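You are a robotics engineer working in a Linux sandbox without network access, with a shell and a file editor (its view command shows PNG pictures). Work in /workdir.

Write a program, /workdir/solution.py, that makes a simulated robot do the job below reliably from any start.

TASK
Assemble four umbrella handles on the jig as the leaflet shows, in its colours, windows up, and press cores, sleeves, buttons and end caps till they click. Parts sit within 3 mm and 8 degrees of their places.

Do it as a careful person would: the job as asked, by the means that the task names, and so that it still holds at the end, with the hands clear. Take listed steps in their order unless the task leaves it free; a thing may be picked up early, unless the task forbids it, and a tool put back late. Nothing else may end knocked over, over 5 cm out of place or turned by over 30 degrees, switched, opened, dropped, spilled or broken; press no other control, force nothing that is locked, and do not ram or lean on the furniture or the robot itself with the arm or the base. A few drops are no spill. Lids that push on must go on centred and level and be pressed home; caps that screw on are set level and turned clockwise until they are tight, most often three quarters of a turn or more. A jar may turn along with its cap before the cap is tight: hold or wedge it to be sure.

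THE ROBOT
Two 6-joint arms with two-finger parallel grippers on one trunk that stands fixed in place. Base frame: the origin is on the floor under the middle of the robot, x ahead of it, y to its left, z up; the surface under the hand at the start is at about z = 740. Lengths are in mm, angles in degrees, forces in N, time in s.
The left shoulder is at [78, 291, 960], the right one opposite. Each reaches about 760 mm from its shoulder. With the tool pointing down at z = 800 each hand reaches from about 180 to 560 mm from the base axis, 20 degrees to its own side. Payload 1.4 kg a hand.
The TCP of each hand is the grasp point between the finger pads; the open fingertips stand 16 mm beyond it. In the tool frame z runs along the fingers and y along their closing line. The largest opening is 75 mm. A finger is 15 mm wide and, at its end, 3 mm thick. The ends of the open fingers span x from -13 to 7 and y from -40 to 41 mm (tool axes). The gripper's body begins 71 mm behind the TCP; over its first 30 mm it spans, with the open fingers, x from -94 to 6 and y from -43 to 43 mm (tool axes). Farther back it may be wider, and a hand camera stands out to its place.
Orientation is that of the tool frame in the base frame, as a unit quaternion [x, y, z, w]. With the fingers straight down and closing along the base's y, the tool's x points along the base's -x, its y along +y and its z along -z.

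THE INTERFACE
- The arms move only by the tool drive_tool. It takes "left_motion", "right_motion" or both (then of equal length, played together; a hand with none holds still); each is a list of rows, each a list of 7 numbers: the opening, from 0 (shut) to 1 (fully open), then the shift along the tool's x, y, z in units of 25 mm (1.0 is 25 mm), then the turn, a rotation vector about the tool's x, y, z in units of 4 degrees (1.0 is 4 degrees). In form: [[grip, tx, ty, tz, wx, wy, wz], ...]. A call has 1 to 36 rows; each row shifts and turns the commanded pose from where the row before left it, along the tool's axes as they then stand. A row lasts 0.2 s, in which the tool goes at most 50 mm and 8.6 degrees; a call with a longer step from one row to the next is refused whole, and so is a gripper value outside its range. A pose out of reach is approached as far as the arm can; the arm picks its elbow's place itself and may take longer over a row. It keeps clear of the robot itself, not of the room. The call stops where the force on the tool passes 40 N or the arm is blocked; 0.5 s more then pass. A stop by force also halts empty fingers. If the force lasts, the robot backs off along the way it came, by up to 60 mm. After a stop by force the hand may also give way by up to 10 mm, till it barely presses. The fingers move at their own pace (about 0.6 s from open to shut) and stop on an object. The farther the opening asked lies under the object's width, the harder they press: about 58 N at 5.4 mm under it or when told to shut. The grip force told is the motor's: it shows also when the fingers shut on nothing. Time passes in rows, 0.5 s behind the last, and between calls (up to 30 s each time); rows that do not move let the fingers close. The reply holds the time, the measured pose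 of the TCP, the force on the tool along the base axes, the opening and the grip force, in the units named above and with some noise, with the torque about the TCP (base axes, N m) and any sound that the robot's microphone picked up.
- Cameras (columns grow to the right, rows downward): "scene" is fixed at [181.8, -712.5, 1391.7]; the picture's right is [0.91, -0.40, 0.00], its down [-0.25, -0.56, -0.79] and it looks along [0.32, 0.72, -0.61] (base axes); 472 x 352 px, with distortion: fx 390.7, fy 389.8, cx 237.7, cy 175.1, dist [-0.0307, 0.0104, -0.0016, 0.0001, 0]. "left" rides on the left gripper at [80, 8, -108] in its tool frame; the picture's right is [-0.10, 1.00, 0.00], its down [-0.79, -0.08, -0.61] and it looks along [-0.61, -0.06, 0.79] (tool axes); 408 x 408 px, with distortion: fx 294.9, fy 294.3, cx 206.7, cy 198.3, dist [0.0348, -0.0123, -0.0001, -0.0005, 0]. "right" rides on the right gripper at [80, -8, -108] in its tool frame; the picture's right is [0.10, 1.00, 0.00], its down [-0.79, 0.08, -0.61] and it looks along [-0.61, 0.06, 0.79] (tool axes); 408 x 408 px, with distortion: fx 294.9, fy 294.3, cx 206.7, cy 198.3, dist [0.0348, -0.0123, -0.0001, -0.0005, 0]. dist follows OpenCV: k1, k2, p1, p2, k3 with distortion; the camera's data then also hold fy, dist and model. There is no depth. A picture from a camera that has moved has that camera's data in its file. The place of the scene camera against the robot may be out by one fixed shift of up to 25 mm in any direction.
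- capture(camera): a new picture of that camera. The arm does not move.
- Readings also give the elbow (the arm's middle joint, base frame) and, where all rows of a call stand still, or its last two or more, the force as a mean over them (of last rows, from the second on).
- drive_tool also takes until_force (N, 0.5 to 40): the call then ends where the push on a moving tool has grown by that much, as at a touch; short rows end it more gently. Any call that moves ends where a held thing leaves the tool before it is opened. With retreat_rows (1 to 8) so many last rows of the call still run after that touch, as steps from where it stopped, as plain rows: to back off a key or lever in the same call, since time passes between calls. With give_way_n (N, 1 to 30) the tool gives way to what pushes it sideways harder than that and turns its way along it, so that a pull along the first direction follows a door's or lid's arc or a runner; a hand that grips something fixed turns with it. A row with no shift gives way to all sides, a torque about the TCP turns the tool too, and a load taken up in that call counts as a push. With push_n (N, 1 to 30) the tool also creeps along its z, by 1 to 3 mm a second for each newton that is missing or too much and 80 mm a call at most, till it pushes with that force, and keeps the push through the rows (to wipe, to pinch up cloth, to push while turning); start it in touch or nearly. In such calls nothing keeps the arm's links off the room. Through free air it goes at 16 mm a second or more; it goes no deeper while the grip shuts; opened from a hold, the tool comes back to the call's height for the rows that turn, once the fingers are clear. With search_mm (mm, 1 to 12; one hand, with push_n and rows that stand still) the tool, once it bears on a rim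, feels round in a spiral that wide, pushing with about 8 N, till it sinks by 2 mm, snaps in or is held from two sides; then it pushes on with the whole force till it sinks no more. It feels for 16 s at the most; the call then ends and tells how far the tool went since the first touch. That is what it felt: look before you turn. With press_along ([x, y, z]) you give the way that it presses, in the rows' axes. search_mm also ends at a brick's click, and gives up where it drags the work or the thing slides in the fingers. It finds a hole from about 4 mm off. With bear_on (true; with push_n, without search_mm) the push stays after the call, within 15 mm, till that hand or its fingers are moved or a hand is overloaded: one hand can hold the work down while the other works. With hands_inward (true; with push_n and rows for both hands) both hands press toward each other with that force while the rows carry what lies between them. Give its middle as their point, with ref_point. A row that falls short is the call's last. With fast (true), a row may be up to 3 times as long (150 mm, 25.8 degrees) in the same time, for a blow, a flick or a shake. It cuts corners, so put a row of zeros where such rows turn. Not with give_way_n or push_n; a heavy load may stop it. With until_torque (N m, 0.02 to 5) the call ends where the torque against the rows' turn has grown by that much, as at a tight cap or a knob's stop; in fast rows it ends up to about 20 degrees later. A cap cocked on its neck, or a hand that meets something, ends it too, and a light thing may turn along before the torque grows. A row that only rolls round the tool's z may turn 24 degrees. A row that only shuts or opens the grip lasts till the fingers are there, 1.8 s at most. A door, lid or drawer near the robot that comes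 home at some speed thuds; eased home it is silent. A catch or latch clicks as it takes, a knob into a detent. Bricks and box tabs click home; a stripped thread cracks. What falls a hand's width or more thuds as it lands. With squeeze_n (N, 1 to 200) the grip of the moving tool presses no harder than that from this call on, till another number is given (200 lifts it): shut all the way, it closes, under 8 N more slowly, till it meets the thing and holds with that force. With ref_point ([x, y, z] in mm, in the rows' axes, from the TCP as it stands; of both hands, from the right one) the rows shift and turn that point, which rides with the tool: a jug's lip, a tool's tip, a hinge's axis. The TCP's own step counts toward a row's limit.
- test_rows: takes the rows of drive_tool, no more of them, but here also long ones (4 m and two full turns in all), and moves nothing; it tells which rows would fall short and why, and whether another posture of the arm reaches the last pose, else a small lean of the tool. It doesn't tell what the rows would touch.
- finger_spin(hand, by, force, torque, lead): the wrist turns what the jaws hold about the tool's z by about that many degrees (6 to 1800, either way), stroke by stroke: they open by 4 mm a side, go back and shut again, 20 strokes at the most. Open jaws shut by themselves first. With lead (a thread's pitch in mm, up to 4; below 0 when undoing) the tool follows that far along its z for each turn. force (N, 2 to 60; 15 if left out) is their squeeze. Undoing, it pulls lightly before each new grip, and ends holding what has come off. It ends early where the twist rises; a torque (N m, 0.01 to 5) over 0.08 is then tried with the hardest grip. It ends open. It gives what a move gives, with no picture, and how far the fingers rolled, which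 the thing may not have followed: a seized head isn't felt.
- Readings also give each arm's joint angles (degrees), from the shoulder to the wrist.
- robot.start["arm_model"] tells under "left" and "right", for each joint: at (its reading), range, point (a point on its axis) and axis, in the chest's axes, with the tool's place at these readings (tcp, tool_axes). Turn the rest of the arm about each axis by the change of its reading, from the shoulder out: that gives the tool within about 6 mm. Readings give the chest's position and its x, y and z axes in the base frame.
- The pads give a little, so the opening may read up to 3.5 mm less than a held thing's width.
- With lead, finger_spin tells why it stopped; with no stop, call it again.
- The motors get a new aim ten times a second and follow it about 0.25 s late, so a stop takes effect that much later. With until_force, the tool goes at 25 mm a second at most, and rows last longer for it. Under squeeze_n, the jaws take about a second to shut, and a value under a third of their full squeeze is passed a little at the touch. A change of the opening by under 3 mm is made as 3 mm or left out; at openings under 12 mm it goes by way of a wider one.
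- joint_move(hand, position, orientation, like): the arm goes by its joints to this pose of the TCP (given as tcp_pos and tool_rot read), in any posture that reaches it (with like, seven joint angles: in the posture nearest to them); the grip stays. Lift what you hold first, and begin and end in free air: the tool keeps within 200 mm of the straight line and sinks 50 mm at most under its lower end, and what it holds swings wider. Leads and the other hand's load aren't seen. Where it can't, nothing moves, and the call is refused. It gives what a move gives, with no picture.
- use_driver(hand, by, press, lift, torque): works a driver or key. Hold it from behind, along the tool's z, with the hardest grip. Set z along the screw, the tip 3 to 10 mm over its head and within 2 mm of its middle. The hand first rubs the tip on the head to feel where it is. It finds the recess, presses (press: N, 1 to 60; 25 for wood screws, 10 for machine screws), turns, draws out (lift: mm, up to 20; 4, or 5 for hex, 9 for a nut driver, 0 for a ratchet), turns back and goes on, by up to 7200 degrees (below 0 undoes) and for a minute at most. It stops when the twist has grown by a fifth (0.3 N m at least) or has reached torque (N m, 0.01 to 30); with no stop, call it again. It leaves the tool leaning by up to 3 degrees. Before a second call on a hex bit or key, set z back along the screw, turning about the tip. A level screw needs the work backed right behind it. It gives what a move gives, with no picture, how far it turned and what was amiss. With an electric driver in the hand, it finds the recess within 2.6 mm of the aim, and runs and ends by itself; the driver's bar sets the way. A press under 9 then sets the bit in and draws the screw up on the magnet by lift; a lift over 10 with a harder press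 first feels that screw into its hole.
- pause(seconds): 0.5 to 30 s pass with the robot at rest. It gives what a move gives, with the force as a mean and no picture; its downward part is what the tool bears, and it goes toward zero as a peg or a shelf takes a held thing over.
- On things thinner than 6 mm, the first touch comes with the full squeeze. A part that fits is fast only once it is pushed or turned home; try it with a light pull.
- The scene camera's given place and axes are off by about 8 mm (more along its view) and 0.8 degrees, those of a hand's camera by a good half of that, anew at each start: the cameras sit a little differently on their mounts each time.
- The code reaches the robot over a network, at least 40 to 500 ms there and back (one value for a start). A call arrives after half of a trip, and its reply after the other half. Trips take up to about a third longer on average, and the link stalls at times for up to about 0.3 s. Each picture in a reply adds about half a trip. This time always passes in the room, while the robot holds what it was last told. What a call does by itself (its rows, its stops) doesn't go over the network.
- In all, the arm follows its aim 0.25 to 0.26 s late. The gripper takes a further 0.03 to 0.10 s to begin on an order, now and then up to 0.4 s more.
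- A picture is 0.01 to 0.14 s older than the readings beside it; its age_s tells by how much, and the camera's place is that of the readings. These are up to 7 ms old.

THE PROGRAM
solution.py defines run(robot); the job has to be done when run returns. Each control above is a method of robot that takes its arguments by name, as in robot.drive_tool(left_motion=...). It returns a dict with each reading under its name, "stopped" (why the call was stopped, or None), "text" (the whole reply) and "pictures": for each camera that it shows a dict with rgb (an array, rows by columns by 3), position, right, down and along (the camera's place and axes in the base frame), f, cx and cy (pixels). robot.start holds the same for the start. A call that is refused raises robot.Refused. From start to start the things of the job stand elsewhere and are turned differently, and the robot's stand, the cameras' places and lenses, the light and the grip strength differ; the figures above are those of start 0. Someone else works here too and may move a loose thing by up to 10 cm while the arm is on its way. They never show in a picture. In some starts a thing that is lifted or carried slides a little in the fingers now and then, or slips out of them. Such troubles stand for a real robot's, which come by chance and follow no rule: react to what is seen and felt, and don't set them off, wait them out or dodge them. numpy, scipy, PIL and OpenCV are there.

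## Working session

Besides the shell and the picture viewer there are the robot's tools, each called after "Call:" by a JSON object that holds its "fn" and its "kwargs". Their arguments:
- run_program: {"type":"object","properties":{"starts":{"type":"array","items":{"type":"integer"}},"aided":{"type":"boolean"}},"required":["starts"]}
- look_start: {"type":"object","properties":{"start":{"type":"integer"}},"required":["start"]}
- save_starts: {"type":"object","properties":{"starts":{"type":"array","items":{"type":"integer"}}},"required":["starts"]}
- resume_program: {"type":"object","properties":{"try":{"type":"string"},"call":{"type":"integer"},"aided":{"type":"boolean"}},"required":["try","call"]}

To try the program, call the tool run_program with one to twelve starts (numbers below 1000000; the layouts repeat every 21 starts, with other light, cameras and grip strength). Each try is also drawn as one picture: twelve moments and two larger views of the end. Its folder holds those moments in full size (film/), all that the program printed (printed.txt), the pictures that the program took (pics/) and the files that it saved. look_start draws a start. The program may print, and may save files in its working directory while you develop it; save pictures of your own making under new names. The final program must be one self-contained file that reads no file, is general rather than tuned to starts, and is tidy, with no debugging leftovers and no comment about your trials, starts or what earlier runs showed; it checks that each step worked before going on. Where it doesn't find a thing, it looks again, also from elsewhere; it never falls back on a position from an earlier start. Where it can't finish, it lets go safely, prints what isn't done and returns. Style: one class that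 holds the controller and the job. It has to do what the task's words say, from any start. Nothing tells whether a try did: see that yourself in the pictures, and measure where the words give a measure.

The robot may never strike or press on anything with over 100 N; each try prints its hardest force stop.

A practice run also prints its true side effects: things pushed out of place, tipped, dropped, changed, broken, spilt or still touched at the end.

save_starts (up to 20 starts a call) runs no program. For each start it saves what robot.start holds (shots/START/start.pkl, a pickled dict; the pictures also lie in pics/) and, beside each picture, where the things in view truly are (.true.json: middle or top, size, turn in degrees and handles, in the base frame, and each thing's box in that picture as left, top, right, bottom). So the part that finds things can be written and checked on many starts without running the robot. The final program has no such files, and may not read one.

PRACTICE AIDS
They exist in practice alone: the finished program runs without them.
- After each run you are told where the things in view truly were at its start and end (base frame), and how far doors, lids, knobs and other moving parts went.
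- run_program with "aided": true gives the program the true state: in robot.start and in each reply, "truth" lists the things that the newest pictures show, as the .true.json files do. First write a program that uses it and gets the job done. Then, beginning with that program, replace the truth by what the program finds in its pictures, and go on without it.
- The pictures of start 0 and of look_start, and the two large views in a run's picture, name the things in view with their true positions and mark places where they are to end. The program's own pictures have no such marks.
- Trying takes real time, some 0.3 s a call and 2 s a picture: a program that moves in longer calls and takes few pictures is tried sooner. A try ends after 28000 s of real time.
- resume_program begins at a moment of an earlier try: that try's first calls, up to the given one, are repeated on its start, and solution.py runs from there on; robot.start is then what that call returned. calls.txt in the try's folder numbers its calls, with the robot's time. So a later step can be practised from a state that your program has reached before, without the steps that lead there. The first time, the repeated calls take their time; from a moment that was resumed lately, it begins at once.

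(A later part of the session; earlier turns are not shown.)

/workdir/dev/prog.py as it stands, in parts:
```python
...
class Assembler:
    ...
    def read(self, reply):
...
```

```bash
cd /workdir && rm -rf src_ctx14a && cp -r src src_ctx14a && cat src/a_geom.py src/b_vision.py
```

```text
"""Assembles four umbrella handles on the jig: cores, catches, sleeves, buttons, end caps.

Lengths are in mm and angles in degrees.  A pose is a 4 x 4 matrix.  The frame of the jig and of
every part has x along the pegs toward the jig's wall and z up, as the part sits when assembled.
"""
from contextlib import suppress
from functools import partial
from itertools import product
from types import SimpleNamespace as Record

import cv2
import numpy as np
from numpy.linalg import inv, norm
from scipy.linalg import block_diag
from scipy.spatial import ConvexHull
from scipy.spatial.transform import Rotation

# ---------------------------------------------------------------------------------- poses


def frame(rotation=None, position=(0, 0, 0)):
    pose = np.eye(4)
    pose[:3, 3] = position
    if rotation is not None:
        pose[:3, :3] = rotation
    return pose


def twist(vector):
    """The pose for a shift (three numbers) and a rotation vector (three more)."""
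    return frame(cv2.Rodrigues(np.radians(np.array(vector[3:], float)))[0], vector[:3])


def untwist(pose):
    return np.r_[pose[:3, 3], Rotation.from_matrix(pose[:3, :3]).as_rotvec(degrees=True)]


def shift(x=0., y=0., z=0.):
    return frame(position=(x, y, z))


def turn(axis, angle):
    return twist(np.r_[0, 0, 0, np.eye(3)['xyz'.index(axis)] * angle])


def apply(pose, points):
    """Points under a pose, or under each of a stack of poses."""
    moved = np.asarray(points, float) @ np.swapaxes(pose[..., :3, :3], -1, -2)
    return moved + (pose[:3, 3] if pose.ndim == 2 else pose[..., None, :3, 3])


def unit(vectors):
    return vectors / (norm(vectors, axis=-1, keepdims=True) + 1e-12)


def skew(v):
    return np.array([[0, -v[2], v[1]], [v[2], 0, -v[0]], [-v[1], v[0], 0]])


def adjoint(pose):
    """Takes a small twist about the axes of `pose` to the same twist in its parent frame."""
    rotation = pose[:3, :3]
    return np.block([[rotation, np.radians(skew(pose[:3, 3]) @ rotation)], [np.zeros((3, 3)), rotation]])


def spread(shifts, turns):
    """The covariance of a twist with these standard deviations."""
    return np.diag(np.r_[np.broadcast_to(shifts, 3), np.broadcast_to(turns, 3)].astype(float) ** 2)


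# ---------------------------------------------------------------------------------- arms

MIRROR = {'right': np.ones((4, 4)), 'left': np.outer([1, -1, 1, 1], [1, -1, 1, 1])}
AXES = np.array([[0, 0, 1], [0, 1, 0], [0, 1, 0], [0, 1, 0], [1, 0, 0], [0, 1, 0]], float)
PIVOTS = np.array([[60, -300, 960], [80, -300, 960], [80, -300, 1224], [20, -300, 1469],
                   [20, -300, 1543], [20, -300, 1543]], float)
TOOL_AT_ZERO = frame([[1, 0, 0], [0, 0, 1], [0, -1, 0]], (64, -133.7, 1543))
LOWEST_JOINTS = np.array([-70, -60, 36, -84, 20, -113])
HIGHEST_JOINTS = np.array([100, 110, 168, 84, 160, 113])
DOWN = turn('y', 180)


def forward(hand, joints):
    """The tool's pose, and its twist (in its own axes) for a degree of each joint."""
    pose, axes, pivots = np.eye(4), [], []
    for axis, pivot, angle in zip(AXES, PIVOTS, joints):
        axes.append(pose[:3, :3] @ axis)
        pivots.append(apply(pose, pivot))
        rotation = cv2.Rodrigues(axis * np.radians(angle))[0]
        pose = pose @ frame(rotation, pivot - rotation @ pivot)
    pose = pose @ TOOL_AT_ZERO
    shifts = np.radians(np.cross(axes, pose[:3, 3] - pivots)) @ pose[:3, :3]
    signs = MIRROR[hand][0, :3]
    jacobian = np.c_[shifts * signs, np.array(axes) @ pose[:3, :3] * signs * signs[1]].T
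    return pose * MIRROR[hand], jacobian


def inverse(hand, poses):
    """The joint angles for tool poses, and how many degrees they stay inside their limits."""
    poses = poses * MIRROR[hand]
    x, y, z, tip = (poses[..., :3, i] for i in range(4))
    wrist = tip - 44 * x - 166.3 * z - PIVOTS[0]
    heading = np.arctan2(wrist[..., 1], wrist[..., 0])
    across = np.stack([-np.sin(heading), np.cos(heading), 0 * heading], -1)
    slope = np.arctan2(np.cos(heading) * z[..., 0] + np.sin(heading) * z[..., 1], z[..., 2])
    slope = (slope + np.pi / 2) % (2 * np.pi) - np.pi / 2
    out = np.hypot(wrist[..., 0], wrist[..., 1]) - 20 - 74 * np.sin(slope)
    up = wrist[..., 2] - 74 * np.cos(slope)
    upper, fore, kink = 264, np.hypot(60, 245), np.arctan2(60, 245)
    stretch = (out ** 2 + up ** 2 - upper ** 2 - fore ** 2) / (2 * upper * fore)
    bend = np.arccos(np.clip(stretch, -1, .96))
    shoulder = np.arctan2(out, up) - np.arctan2(fore * np.sin(bend), upper + fore * np.cos(bend))
    joints = np.degrees(np.stack([
        heading, shoulder, bend + kink, slope - shoulder - bend - kink,
        np.arccos(np.clip((across * z).sum(-1), -1, 1)),
        np.arctan2((across * x).sum(-1), (across * y).sum(-1))], -1))
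    room = np.minimum(joints - LOWEST_JOINTS, HIGHEST_JOINTS - joints).min(-1)
    return joints, room - 60 * np.maximum(stretch - .96, 0)


# ---------------------------------------------------------------------------------- shapes
# A shape holds sample points of its edges (place, direction, radius, weight; a radius makes the
# point an outline of a round face) and the convex solids that it hides things with.


def line(start, end, step=2.5, weight=1., radius=0.):
    start, end = np.array(start, float), np.array(end, float)
    length = norm(end - start)
    count = max(1, int(length / step + .5))
    trim = min(.7, length / 4)
    along = trim + (np.arange(count)[:, None] + .5) / count * (length - 2 * trim)
    rest = np.tile(np.r_[(end - start) / length, radius, weight], (count, 1))
    return np.c_[start + along * (end - start) / length, rest]


def path(corners, **options):
    return np.vstack([line(a, b, **options) for a, b in zip(corners, corners[1:])])


def rectangle(x0, x1, y0, y1, z, **options):
    return path([(x0, y0, z), (x1, y0, z), (x1, y1, z), (x0, y1, z), (x0, y0, z)], **options)


def arc(x, radius, y=0., z=0., start=0., end=360., count=36, weight=1.):
    """Points of a circle round a line along x; angles count from z toward y."""
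    angle = np.radians(start + (np.arange(count) + .5) / count * (end - start))
    sin, cos, one = np.sin(angle), np.cos(angle), np.ones(count)
    return np.c_[x * one, y + radius * sin, z + radius * cos, 0 * one, cos, -sin, 0 * one, weight * one]


def flanks(start, end, radius, **options):
    return np.vstack([line(start, end, radius=side * radius, **options) for side in (-1, 1)])


def block(x0, x1, y0, y1, z0, z1):
    return np.array(list(product((x0, x1), (y0, y1), (z0, z1))), float)


def block_edges(x0, x1, y0, y1, z0, z1, **options):
    posts = [line((x, y, z0), (x, y, z1), **options) for x in (x0, x1) for y in (y0, y1)]
    return np.vstack(posts + [rectangle(x0, x1, y0, y1, z, **options) for z in (z0, z1)])


def drum(x0, x1, radius, y=0.):
    return np.vstack([arc(x, radius, y, start=11.25, end=371.25, count=16)[:, :3] for x in (x0, x1)])


def shape(edges, solids):
    planes = np.tile([0., 0, 0, -99], (len(solids), 20, 1))
    for row, solid in zip(planes, solids):
        faces = np.unique(np.round(ConvexHull(solid).equations, 3) + 0., axis=0)
        row[:len(faces)] = faces
    return Record(edges=np.vstack(edges), planes=planes, solids=solids)


def marked(edges, mark, solids):
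    """A round shape with a mark that shows how it is rolled."""
    return Record(**vars(shape(edges + mark, solids)), mark=shape(mark, solids))


def plain(solids):
    return shape([np.zeros((0, 8))], solids)


def combine(placed):
    """One shape from (pose, shape) pairs."""
    edges = [np.c_[apply(pose, s.edges[:, :3]), s.edges[:, 3:6] @ pose[:3, :3].T, s.edges[:, 6:]]
             for pose, s in placed]
    solids = [apply(pose, solid) for pose, s in placed for solid in s.solids]
    return Record(edges=np.vstack(edges), planes=np.vstack([s.planes @ inv(pose) for pose, s in placed]), solids=solids,
                  bounds=np.array([(solid.min(0), solid.max(0)) for solid in solids]))


def distance(points, scene):
    """How far points are from the table and from a scene's solids."""
    flat = points.reshape(-1, 3).astype(np.float32)
    gaps = flat[:, 2] - TABLE
    close = (scene.bounds[:, 0] < flat.max(0) + 15).all(1) & (scene.bounds[:, 1] > flat.min(0) - 15).all(1)
    for planes, (low, high) in zip(scene.planes[close].astype(np.float32), scene.bounds[close]):
        near = ((flat > low - 15) & (flat < high + 15)).all(1)
        gaps[near] = np.minimum(gaps[near], (flat[near] @ planes[:, :3].T + planes[:, 3]).max(1))
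    return gaps.reshape(points.shape[:-1])


# ---------------------------------------------------------------------------------- pictures


def project(lens, points):
    depth = np.maximum(points[..., 2], 1.)
    x, y = points[..., 0] / depth, points[..., 1] / depth
    k1, k2, p1, p2 = lens['dist'][:4]
    r2 = np.minimum(x * x + y * y, 2.)
    gain = 1 + r2 * (k1 + r2 * k2)
    return np.stack([lens['cx'] + lens['f'] * (x * gain + 2 * p1 * x * y + p2 * (r2 + 2 * x * x)),
                     lens['cy'] + lens['fy'] * (y * gain + 2 * p2 * x * y + p1 * (r2 + 2 * y * y))], -1)


def rays(lens, pixels):
    matrix = np.array([[lens['f'], 0, lens['cx']], [0, lens['fy'], lens['cy']], [0, 0, 1]])
    flat = cv2.undistortPoints(np.array(pixels, float).reshape(-1, 1, 2), matrix, np.array(lens['dist'], float))
    return np.c_[flat[:, 0], np.ones(len(flat))]


def sample(image, pixels, method=cv2.INTER_LINEAR):
    return cv2.remap(image, pixels.astype(np.float32), None, method, borderMode=cv2.BORDER_REPLICATE)


def prepare(picture, table):
    """A picture in which the table is mid grey; `table` is its tone as the camera gives it.

    A tone holds the logarithms of green, of red over green and of green over blue.
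    """
    rgb = picture['rgb'].astype(np.float32)
    rgb *= 170 / max(np.percentile(rgb[::4, ::4, 1], 85), 30)
    logs = np.log(cv2.GaussianBlur(rgb, (0, 0), .7) + 10)
    tone = cv2.transform(logs, np.float32([[0, 1, 0], [1, -1, 0], [0, 1, -1]])) - np.float32(table)
    rgb *= np.exp(np.float32([-1.07 * table[1], 0, 1.07 * table[2]]))
    return Record(lens=picture, rgb=np.uint16(rgb + .5), tone=tone, blockers=np.zeros((0, 20, 4)))


def sharpen(view, light=1., colour=1.):
    """The view ready for edge work, with these weights on brightness and on colour."""
    mix = np.float32([[.3, .5, .2], [1.1, -1.1, 0], [.5, .5, -1]]) * np.float32([[light], [colour], [colour]])
    image = cv2.GaussianBlur(cv2.transform(np.float32(view.rgb), mix), (0, 0), .6)
    dx, dy = (cv2.Sobel(image, -1, *order, scale=.125) for order in ((1, 0), (0, 1)))
    xx, xy, yy = (cv2.transform(a, np.ones((1, 3), np.float32)) for a in (dx * dx, dx * dy, dy * dy))
    size = np.sqrt(xx + yy)
    gain = 1 / ((size + 1e-3) * (size + 4))
    fine = cv2.resize(image, None, fx=2, fy=2, interpolation=cv2.INTER_CUBIC)
    return Record(**{**vars(view), 'fine': fine, 'slant': cv2.merge([(xx - yy) * gain, 2 * xy * gain])})


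def hidden(points, planes, margin):
    """Which points the solids hide from the camera; both are in the camera's frame."""
    slope = (points @ planes[..., :3].reshape(-1, 3).T).reshape(len(points), *planes.shape[:2]).astype(np.float32)
    cross = (margin - planes[..., 3]).astype(np.float32) / np.where(np.abs(slope) < 1e-6, np.float32(1e-6), slope)
    enter = np.where(slope < -1e-6, cross, 0).max(2)
    leave = np.where(slope >= -1e-6, cross, 1).min(2)
    return (np.maximum(enter, 0) < np.minimum(leave, 1)).any(1)


def visible(view, pose, model, blockers=None):
    """The model's edge points that the camera can see, with their numbers."""
    edges = model.edges.copy()
    sight = edges[:, :3] - inv(pose)[:3, 3]
    sight -= edges[:, 3:6] * (sight * edges[:, 3:6]).sum(1, keepdims=True)
    lean = np.clip(edges[:, 6:7] / norm(sight, axis=1, keepdims=True), -1, 1)
    edges[:, :3] += edges[:, 6:7] * (np.sqrt(1 - lean ** 2) * unit(np.cross(edges[:, 3:6], sight)) - lean * unit(sight))
    points = apply(pose, edges[:, :3])
    pixels = project(view.lens, points)
    seen = (points[:, 2] > 20) & (pixels > 3).all(1) & (pixels < np.array(view.rgb.shape[1::-1]) - 4).all(1)
    for planes, margin in ((view.blockers, 1.2), (blockers, .6), (model.planes @ inv(pose), -.25)):
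        if planes is not None and len(planes) and seen.any():
            seen[seen] = ~hidden(points[seen], planes, margin)
    return edges[seen], np.flatnonzero(seen)


def outline(view, pose, edges):
    """The pixels of edge points, their normals, and how far a twist of the pose moves them."""
    points = apply(pose, edges[:, :3])
    pixels = project(view.lens, points)
    tangent = unit(project(view.lens, points + .2 * edges[:, 3:6] @ pose[:3, :3].T) - pixels)
    normal = np.c_[-tangent[:, 1], tangent[:, 0]]
    depth = points[:, 2:]
    pull = np.c_[normal, -(normal * points[:, :2]).sum(1, keepdims=True) / depth] @ pose[:3, :3]
    pull *= view.lens['f'] / depth
    return pixels, normal, np.c_[pull, np.radians(np.cross(edges[:, :3], pull))]


def match(view, pixels, normal, width):
    """The offset of the likeliest picture edge along each normal, and how distinct it is."""
    steps = np.arange(-2.5 * width - 1.5, 2.5 * width + 1.6, .5)
    places = 2 * (pixels[:, None] + steps[:, None] * normal[:, None]) + .5
    tangent = normal[:, None, ::-1] * [1, -1]
    profile = sum(sample(view.fine, places + side * tangent) for side in (-2.4, 0, 2.4)) / 3
    strength = norm(profile[:, 2:] - profile[:, :-2], axis=2)
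    before, middle, after = strength[:, :-2], strength[:, 1:-1], strength[:, 2:]
    score = (middle >= before) * (middle > after) * (middle > 1.8) * np.sqrt(middle)
    score = score * np.exp(-.5 * (steps[2:-2] / width) ** 2)
    best = np.arange(len(pixels)), score.argmax(1)
    a, b, c = before[best], middle[best], after[best]
    offset = steps[2:-2][best[1]] + .25 * (a - c) / np.minimum(a - 2 * b + c, -1e-6)
    found = score[best] > 0
    return np.where(found, offset, 0), found * b * b / (b * b + 20)


def best_slide(view, pixels, normal, weight, reach):
    """The shift in the picture, up to `reach` pixels, that lays the points best on its edges."""
    steps = np.linspace(-reach, reach, 2 * int(reach / 1.3) + 3)
    slides = np.stack(np.meshgrid(steps, steps), -1).reshape(-1, 2)
    keep = slice(None, None, 1 + len(pixels) // 150)
    slant = sample(view.slant, pixels[keep, None] + slides)
    nx, ny = normal[keep, :1], normal[keep, 1:]
    score = weight[keep] @ np.maximum(slant[..., 0] * (nx * nx - ny * ny) + slant[..., 1] * 2 * nx * ny, 0)
    return slides[np.argmax(score * np.exp(-.15 * (slides ** 2).sum(1) / reach ** 2))]


def fit(view, model, guess, covariance, blockers=None, reach=0., widths=(3, 2, 1.4, 1, 1), start=None):
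    """Fits a model's edges to a picture.  Poses are in the camera's frame.

    Gives the pose, the information that the picture adds on it, the share of the edges that
    agree with the picture, and their number.
    """
    prior, pose = inv(covariance), guess if start is None else start
    for index, width in enumerate(widths):
        if index in (0, 2, len(widths) - 1):
            edges = visible(view, pose, model, blockers)[0]
        if len(edges) < 8:
            return Record(pose=guess, information=np.zeros((6, 6)), quality=0., support=0.)
        pixels, normal, jacobian = outline(view, pose, edges)
        slide = best_slide(view, pixels, normal, edges[:, 7], reach) if reach and not index else np.zeros(2)
        offset, distinct = match(view, pixels + slide, normal, width)
        error, residual, pull = offset + normal @ slide, offset, untwist(inv(pose) @ guess)
        for _ in range(3):
            weight = edges[:, 7] * distinct / (1 + (2 * residual / width) ** 2) / (.7 * width) ** 2
            information = jacobian.T @ (jacobian * weight[:, None])
            step = np.linalg.solve(information + prior, jacobian.T @ (weight * error) + prior @ pull)
            residual = error - jacobian @ step
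        pose = pose @ twist(step)
    slant = sample(view.slant, (pixels + (error - residual)[:, None] * normal)[None])[0]
    aligned = (slant[:, 0] * (normal[:, 0] ** 2 - normal[:, 1] ** 2) + 2 * slant[:, 1] * normal.prod(1)) / (norm(slant, axis=1) + .1)
    support = float(edges[:, 7] @ (distinct * np.clip(aligned / .7, 0, 1) * np.exp(-.5 * (residual / .7) ** 2)))
    return Record(pose=pose, information=information, quality=support / edges[:, 7].sum(), support=support)


def pin(view, guess, covariance, points, pixels):
    """The likeliest pose near the guess that puts these points of a model on these pixels."""
    pose, prior = guess, inv(covariance)
    for _ in range(3):
        now = project(view.lens, apply(pose, points))
        jacobian = np.stack([(project(view.lens, apply(pose @ twist(step), points)) - now).ravel() / .01
                             for step in .01 * np.eye(6)], 1)
        pull = jacobian.T @ (pixels - now).ravel() + prior @ untwist(inv(pose) @ guess)
        pose = pose @ twist(np.linalg.solve(jacobian.T @ jacobian + prior, pull))
    return pose


def cover(view, solids, grow=0):
    """The mask of the pixels that convex solids cover; their corners are in the camera's frame."""
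    mask = np.zeros(view.rgb.shape[:2], np.uint8)
    for solid in solids:
        if solid[:, 2].min() > 5:
            cv2.fillConvexPoly(mask, cv2.convexHull(np.round(8 * project(view.lens, solid)).astype(np.int32)), 1, shift=3)
    return cv2.dilate(mask, np.ones((2 * grow + 1,) * 2, np.uint8)) > 0


def on_level(view, pixels, height):
    """Where the rays of these pixels meet a level plane; rays that don't are carried far off."""
    directions = rays(view.lens, pixels) @ view.pose[:3, :3].T
    return view.pose[:3, 3] + directions * (height - view.pose[2, 3]) / np.minimum(directions[:, 2:], -.02)


def in_sight(view, places):
    """The pixels of places, and which of them are in the picture and clear of the hand."""
    points = apply(inv(view.pose), places)
    pixels = project(view.lens, points)
    inside = (norm(points[..., :2], axis=-1) < 1.1 * points[..., 2]) & ((pixels > 1) & (pixels < len(view.rgb) - 2)).all(-1)
    columns, rows = np.moveaxis(np.clip(pixels + .5, 0, len(view.rgb) - 1).astype(int), -1, 0)
    return pixels, inside & view.free[rows, columns]


def painted(tone, colour):
    """Which pixels show a colour; their tone is taken against the table's."""
    light, red, yellow = np.moveaxis(tone, -1, 0)
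    return {'red': lambda: (red > .55) & (yellow < .3) & (light < -.45),
            'yellow': lambda: (yellow > .55) & (red < .3) & (light > -.9),
            'blue': lambda: (yellow < -.42) & (red < -.12),
            'pink': lambda: (red > .16) & (red < .6) & (yellow < -.13) & (light > -.9),
            'teal': lambda: (red < -.36) & (yellow > -.42),
            'black': lambda: (light < -.62) & (np.abs(red + .05) < .13) & (yellow < -.02) & (yellow > -.38),
            'white': lambda: (light > -.9) & (np.abs(red + .05) < .09) & (yellow < -.06) & (yellow > -.38),
            'beige': lambda: (yellow > .09) & (yellow < .55) & (red > .02) & (red < .03 + .55 * yellow) & (light > -.9),
            'wood': lambda: (red > .085) & (red < .35) & (yellow > .02) & (yellow < .5),
            'table': lambda: (light > -.6) & (np.abs(red) < .06) & (yellow > -.06) & (yellow < .1)}[colour]()


def patches(view, colour):
    """Masks of a colour off the hand.  The pale colours are hard to tell, so there are several, each made another way."""
    tone, masks = view.tone, [painted(view.tone, colour)]
    light, red, yellow = np.moveaxis(tone, -1, 0)
    if colour in ('white', 'beige'):
        coarse = cv2.medianBlur(np.clip(128 + tone[::4, ::4] * (90, 300, 300), 0, 255).astype(np.uint8), 17)
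        ground = (cv2.resize(coarse, view.free.shape) - 128.) / (90, 300, 300)
        darker, warmer = ground[..., 0] - light, yellow - ground[..., 2]
    if colour == 'beige':
        ridge = morph(red + yellow, cv2.MORPH_TOPHAT, 35)
        masks = [(ridge > .1) & (red + yellow > .05) & (red > .02) & (red < .06 + .55 * yellow) & (yellow < .6) & (light > -1.8),
                 painted(tone - np.clip(ground[..., 2:], 0, .075) * (0, .5, 1), colour)]
    if colour == 'white':
        grey = (ground[..., 2] < -.09) & (darker + 4 * warmer > .26) & (yellow < -.04) & (light > -1)
        masks = [morph(masks[0] & ((warmer < -.07) | (np.abs(darker) > .1)), cv2.MORPH_CLOSE, 3), morph(grey, cv2.MORPH_OPEN, 7)]
    return [mask & view.free for mask in masks]


def morph(image, operation, size):
    """A morphological operation with a square on a mask or a grey picture."""
    return cv2.morphologyEx(np.float32(image), operation, np.ones((size, size))).astype(image.dtype)


def coloured(view, pose, solids, colour):
    """The share of what can be seen of solids that shows a colour; their pose is in the camera's frame."""
    mask = cover(view, [apply(pose, solid) for solid in solids]) & view.free
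    return (painted(view.tone[mask], colour).sum() + .5) / (mask.sum() + 1)


def blobs(view, mask, height, smallest, largest):
    """The patches of a mask whose area across the view, in mm2, is within bounds if they lie at this height.

    A patch is vague by the share of its rim that looks just like it.
    """
    labels, stats, centres = cv2.connectedComponentsWithStats(mask.astype(np.uint8), connectivity=4)[1:]
    places = on_level(view, centres, height)
    offsets = apply(inv(view.pose), places)
    areas = stats[:, 4] * offsets[:, 2] ** 3 / norm(offsets, axis=1) / view.lens['f'] ** 2
    found = []
    for index in np.flatnonzero((areas > smallest) & (areas < largest) & (stats[:, 4] > 15) & (norm(offsets, axis=1) < 520)):
        size = int(2.2 * stats[index, 2:4].max()) + 10
        corner = (centres[index] - size / 2).astype(int)
        window = np.stack(np.meshgrid(*(corner[:, None] + np.arange(size))), -1).astype(np.float32)
        own, free, rgb = (cv2.remap(image.astype(np.float32), window, None, cv2.INTER_NEAREST)
                          for image in (labels == index, view.free, view.rgb))
        wider = cv2.dilate(own, np.ones((3, 3)))
        inner, outer = (norm(rgb - cv2.blur(rgb * part[..., None], (7, 7)) / (cv2.blur(part, (7, 7))[..., None] + 1e-6), axis=2)
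                        for part in (own, 1 - wider))
        cut, rim = (wider > free).any(), cv2.dilate(own, np.ones((5, 5))) > wider
        found.append(Record(view=view, pixel=centres[index], place=places[index], range=offsets[index, 2] + 150 * cut, cut=cut,
                            corner=corner, own=(own + wider * (inner < outer)) > 0, free=free > 0,
                            vague=np.mean(inner[rim] < 11), light=np.median(view.tone[labels == index, 0])))
    return found


def overlap(blob, pose, solids, rounds=0):
    """How well solids cover a patch after so many shifts toward it, and their pose then (in the camera's frame)."""
    lens, ends = blob.view.lens, np.cumsum([len(solid) for solid in solids])[:-1]
    corners, slide = project(lens, apply(pose, np.vstack(solids))) - blob.corner, np.zeros(2)
    for left in range(rounds, -1, -1):
        mask = np.zeros(blob.own.shape, np.uint8)
        for solid in np.split(np.round(8 * (corners + slide)).astype(np.int32), ends):
            cv2.fillConvexPoly(mask, cv2.convexHull(solid), 1, shift=3)
        mask &= blob.free
        moments = cv2.moments(mask, True)
        if left and moments['m00']:
            slide += blob.pixel - blob.corner - np.array([moments['m10'], moments['m01']]) / moments['m00']
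    return (mask & blob.own).sum() / (mask | blob.own).sum(), shift(*slide * pose[2, 3] / lens['f']) @ pose


def upright_doubt(pose, shifts, turns):
    """The covariance of a pose's twist, from standard deviations along the base's axes."""
    back = adjoint(frame(pose[:3, :3].T))
    return back @ spread(shifts, turns) @ back.T


def measure(view, kind, pose, doubt, **options):
    """Fits a part to a view, which tells its distance only roughly; `place` and `doubt` are what is then known of it."""
    guess = inv(view.pose) @ pose
    sight = np.r_[inv(guess)[:3, 3], 0, 0, 0]
    depth = np.outer(sight, sight) * .16 / kind.area[1]
    result = fit(view, kind.shape, guess, doubt + depth, **options)
    result.place = pose @ twist(doubt @ inv(doubt + depth) @ untwist(inv(guess) @ result.pose))
    result.doubt = inv(inv(doubt) + inv(inv(result.information / 4 + 1e-6 * np.eye(6)) + depth))
    return result


def mark_scores(view, model, pose, rolls):
    """How clearly a round part's mark shows at each of some rolls; the pose is in the camera's frame."""
    fits = [fit(view, model.mark, pose @ turn('x', roll), spread(.4, [1.5, .3, .3]), widths=(1.6, 1, 1)) for roll in rolls]
    return np.array([result.support * (1 - .25 / max(result.quality, .01)) for result in fits])


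def find_roll(model, pose, views, unseen):
    """The pose of a round part rolled to where its mark is seen, or else by the angle `unseen`."""
    rolls, scores = np.arange(-90, 91, 5), 0
    for view in map(sharpen, views):
        body = fit(view, model, inv(view.pose) @ pose, upright_doubt(pose, (6, 6, 3), (.1, 2, 4)), reach=12).pose
        scores += mark_scores(view, model, body, rolls) + 3 * (np.abs(rolls) < 8)
    return pose @ turn('x', rolls[np.argmax(scores)] if scores.max() > 10 * len(views) else unseen)


def identify(kind, sightings, floor, rests):
    """The pose of a part that best explains its patches in some views, and how well it does."""
    def usual(pose):
        return .03 * pose[2, 2] + .05 * kind.round * (pose[0, 0] > 0)

    guesses, views = [], [sharpen(blob.view, *kind.contrast) for blob in sightings]
    for rest, yaw in product(rests, range(-180, 180, 15)):
        place = on_level(views[0], sightings[0].pixel, floor + apply(rest, kind.middle)[2])[0]
        pose = shift(*place[:2], floor) @ turn('z', yaw) @ rest
        laid = [overlap(blob, inv(blob.view.pose) @ pose, kind.patch, 2) for blob in sightings]
        score = np.mean([share for share, _ in laid]) + usual(pose)
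        guesses.append((score, pose, [start for _, start in laid]))
    results = []
    for _, pose, starts in sorted(guesses, key=lambda guess: -guess[0])[:6]:
        doubt, scores, places = upright_doubt(pose, (6, 6, 1.5), (2, 2, 10)), [], []
        for blob, view, start in zip(sightings[::-1], views[::-1], starts[::-1]):
            sight = view.pose[:3, :3] @ start[:3, 3]
            place = view.pose[:3, 3] + sight * (pose[2, 3] - view.pose[2, 3]) / sight[2]
            result = measure(view, kind, frame(pose[:3, :3], place), doubt, widths=(2.5, 2, 1.4, 1, 1))
            scores.append(.7 * overlap(blob, result.pose, kind.patch)[0] + .4 * result.quality)
            places.append(result.place[:3, 3])
            pose = frame(result.place[:3, :3], pose[:3, 3])
        place = np.average(places, 0, [blob.range ** -4. for blob in sightings[::-1]])
        results.append((np.mean(scores) + usual(pose), frame(pose[:3, :3], place)))
    return max(results, key=lambda result: result[0])
```

```bash
cd /workdir && for f in src/*.py; do echo "$f $(awk 'length>120' $f | wc -l)"; done; cat tmp/ed1.py; grep -n "self\.reply\|self\.last\|self\.force" src/*; python - <<'EOF'
import ast,re
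src=open('/workdir/dev/prog.py').read(); t=ast.parse(src)
names=[n.name for n in ast.walk(t) if isinstance(n,ast.FunctionDef)]+[x.id for n in t.body if isinstance(n,ast.Assign) for tg in n.targets for x in ast.walk(tg) if isinstance(x,ast.Name)]
print('unused',[n for n in names if len(re.findall(r'\b'+n+r'\b',src))<2])
print('nodoc',[n.name for n in ast.walk(t) if isinstance(n,ast.FunctionDef) and not ast.get_docstring(n)])
EOF
```

```text
src/a_geom.py 0
src/b_vision.py 11
src/c_models.py 24
src/d_job.py 15
src/e_move.py 7
src/f_find.py 15
src/g_plan.py 15
src/h_handle.py 17
src/i_job.py 3
import re
def sub(f,a,b,n=1):
    s=open('src/'+f).read(); assert s.count(a)>=1,(f,a); assert n!=1 or s.count(a)==1,(f,a,s.count(a)); open('src/'+f,'w').write(s.replace(a,b))
def between(f,a,b,new):
    s=open('src/'+f).read(); i=s.index(a); j=s.index(b,i) if b else len(s); open('src/'+f,'w').write(s[:i]+new+s[j:])
src/d_job.py:133:        self.reply = self.listen(reply)
src/d_job.py:225:        self.last = best
src/d_job.py:284:        self.last = result
src/e_move.py:163:            self.force = axes @ force
unused ['run', '__init__']
nodoc ['frame', 'untwist', 'shift', 'turn', 'unit', 'skew', 'line', 'path', 'rectangle', 'flanks', 'block', 'block_edges', 'drum', 'shape', 'plain', 'project', 'rays', 'sample', 'jig_shape', 'core_shape', 'sleeve_shape', 'cap_shape', 'catch_shape', 'button_shape', 'underside', 'base_of', 'flex', 'run', 'usual', '__init__', 'jig', 'listen', 'read', 'camera_reading', 'place_view', 'links', 'lowest', 'park', 'make_room', 'set_fingers', 'loose', 'forget', 'look_at', 'take_stock', 'on_table', 'seat', 'note_fitted', 'find_all', 'fitted', 'corners', 'between', 'exposed', 'votes', 'record', 'lifted', 'passes', 'effort']
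```

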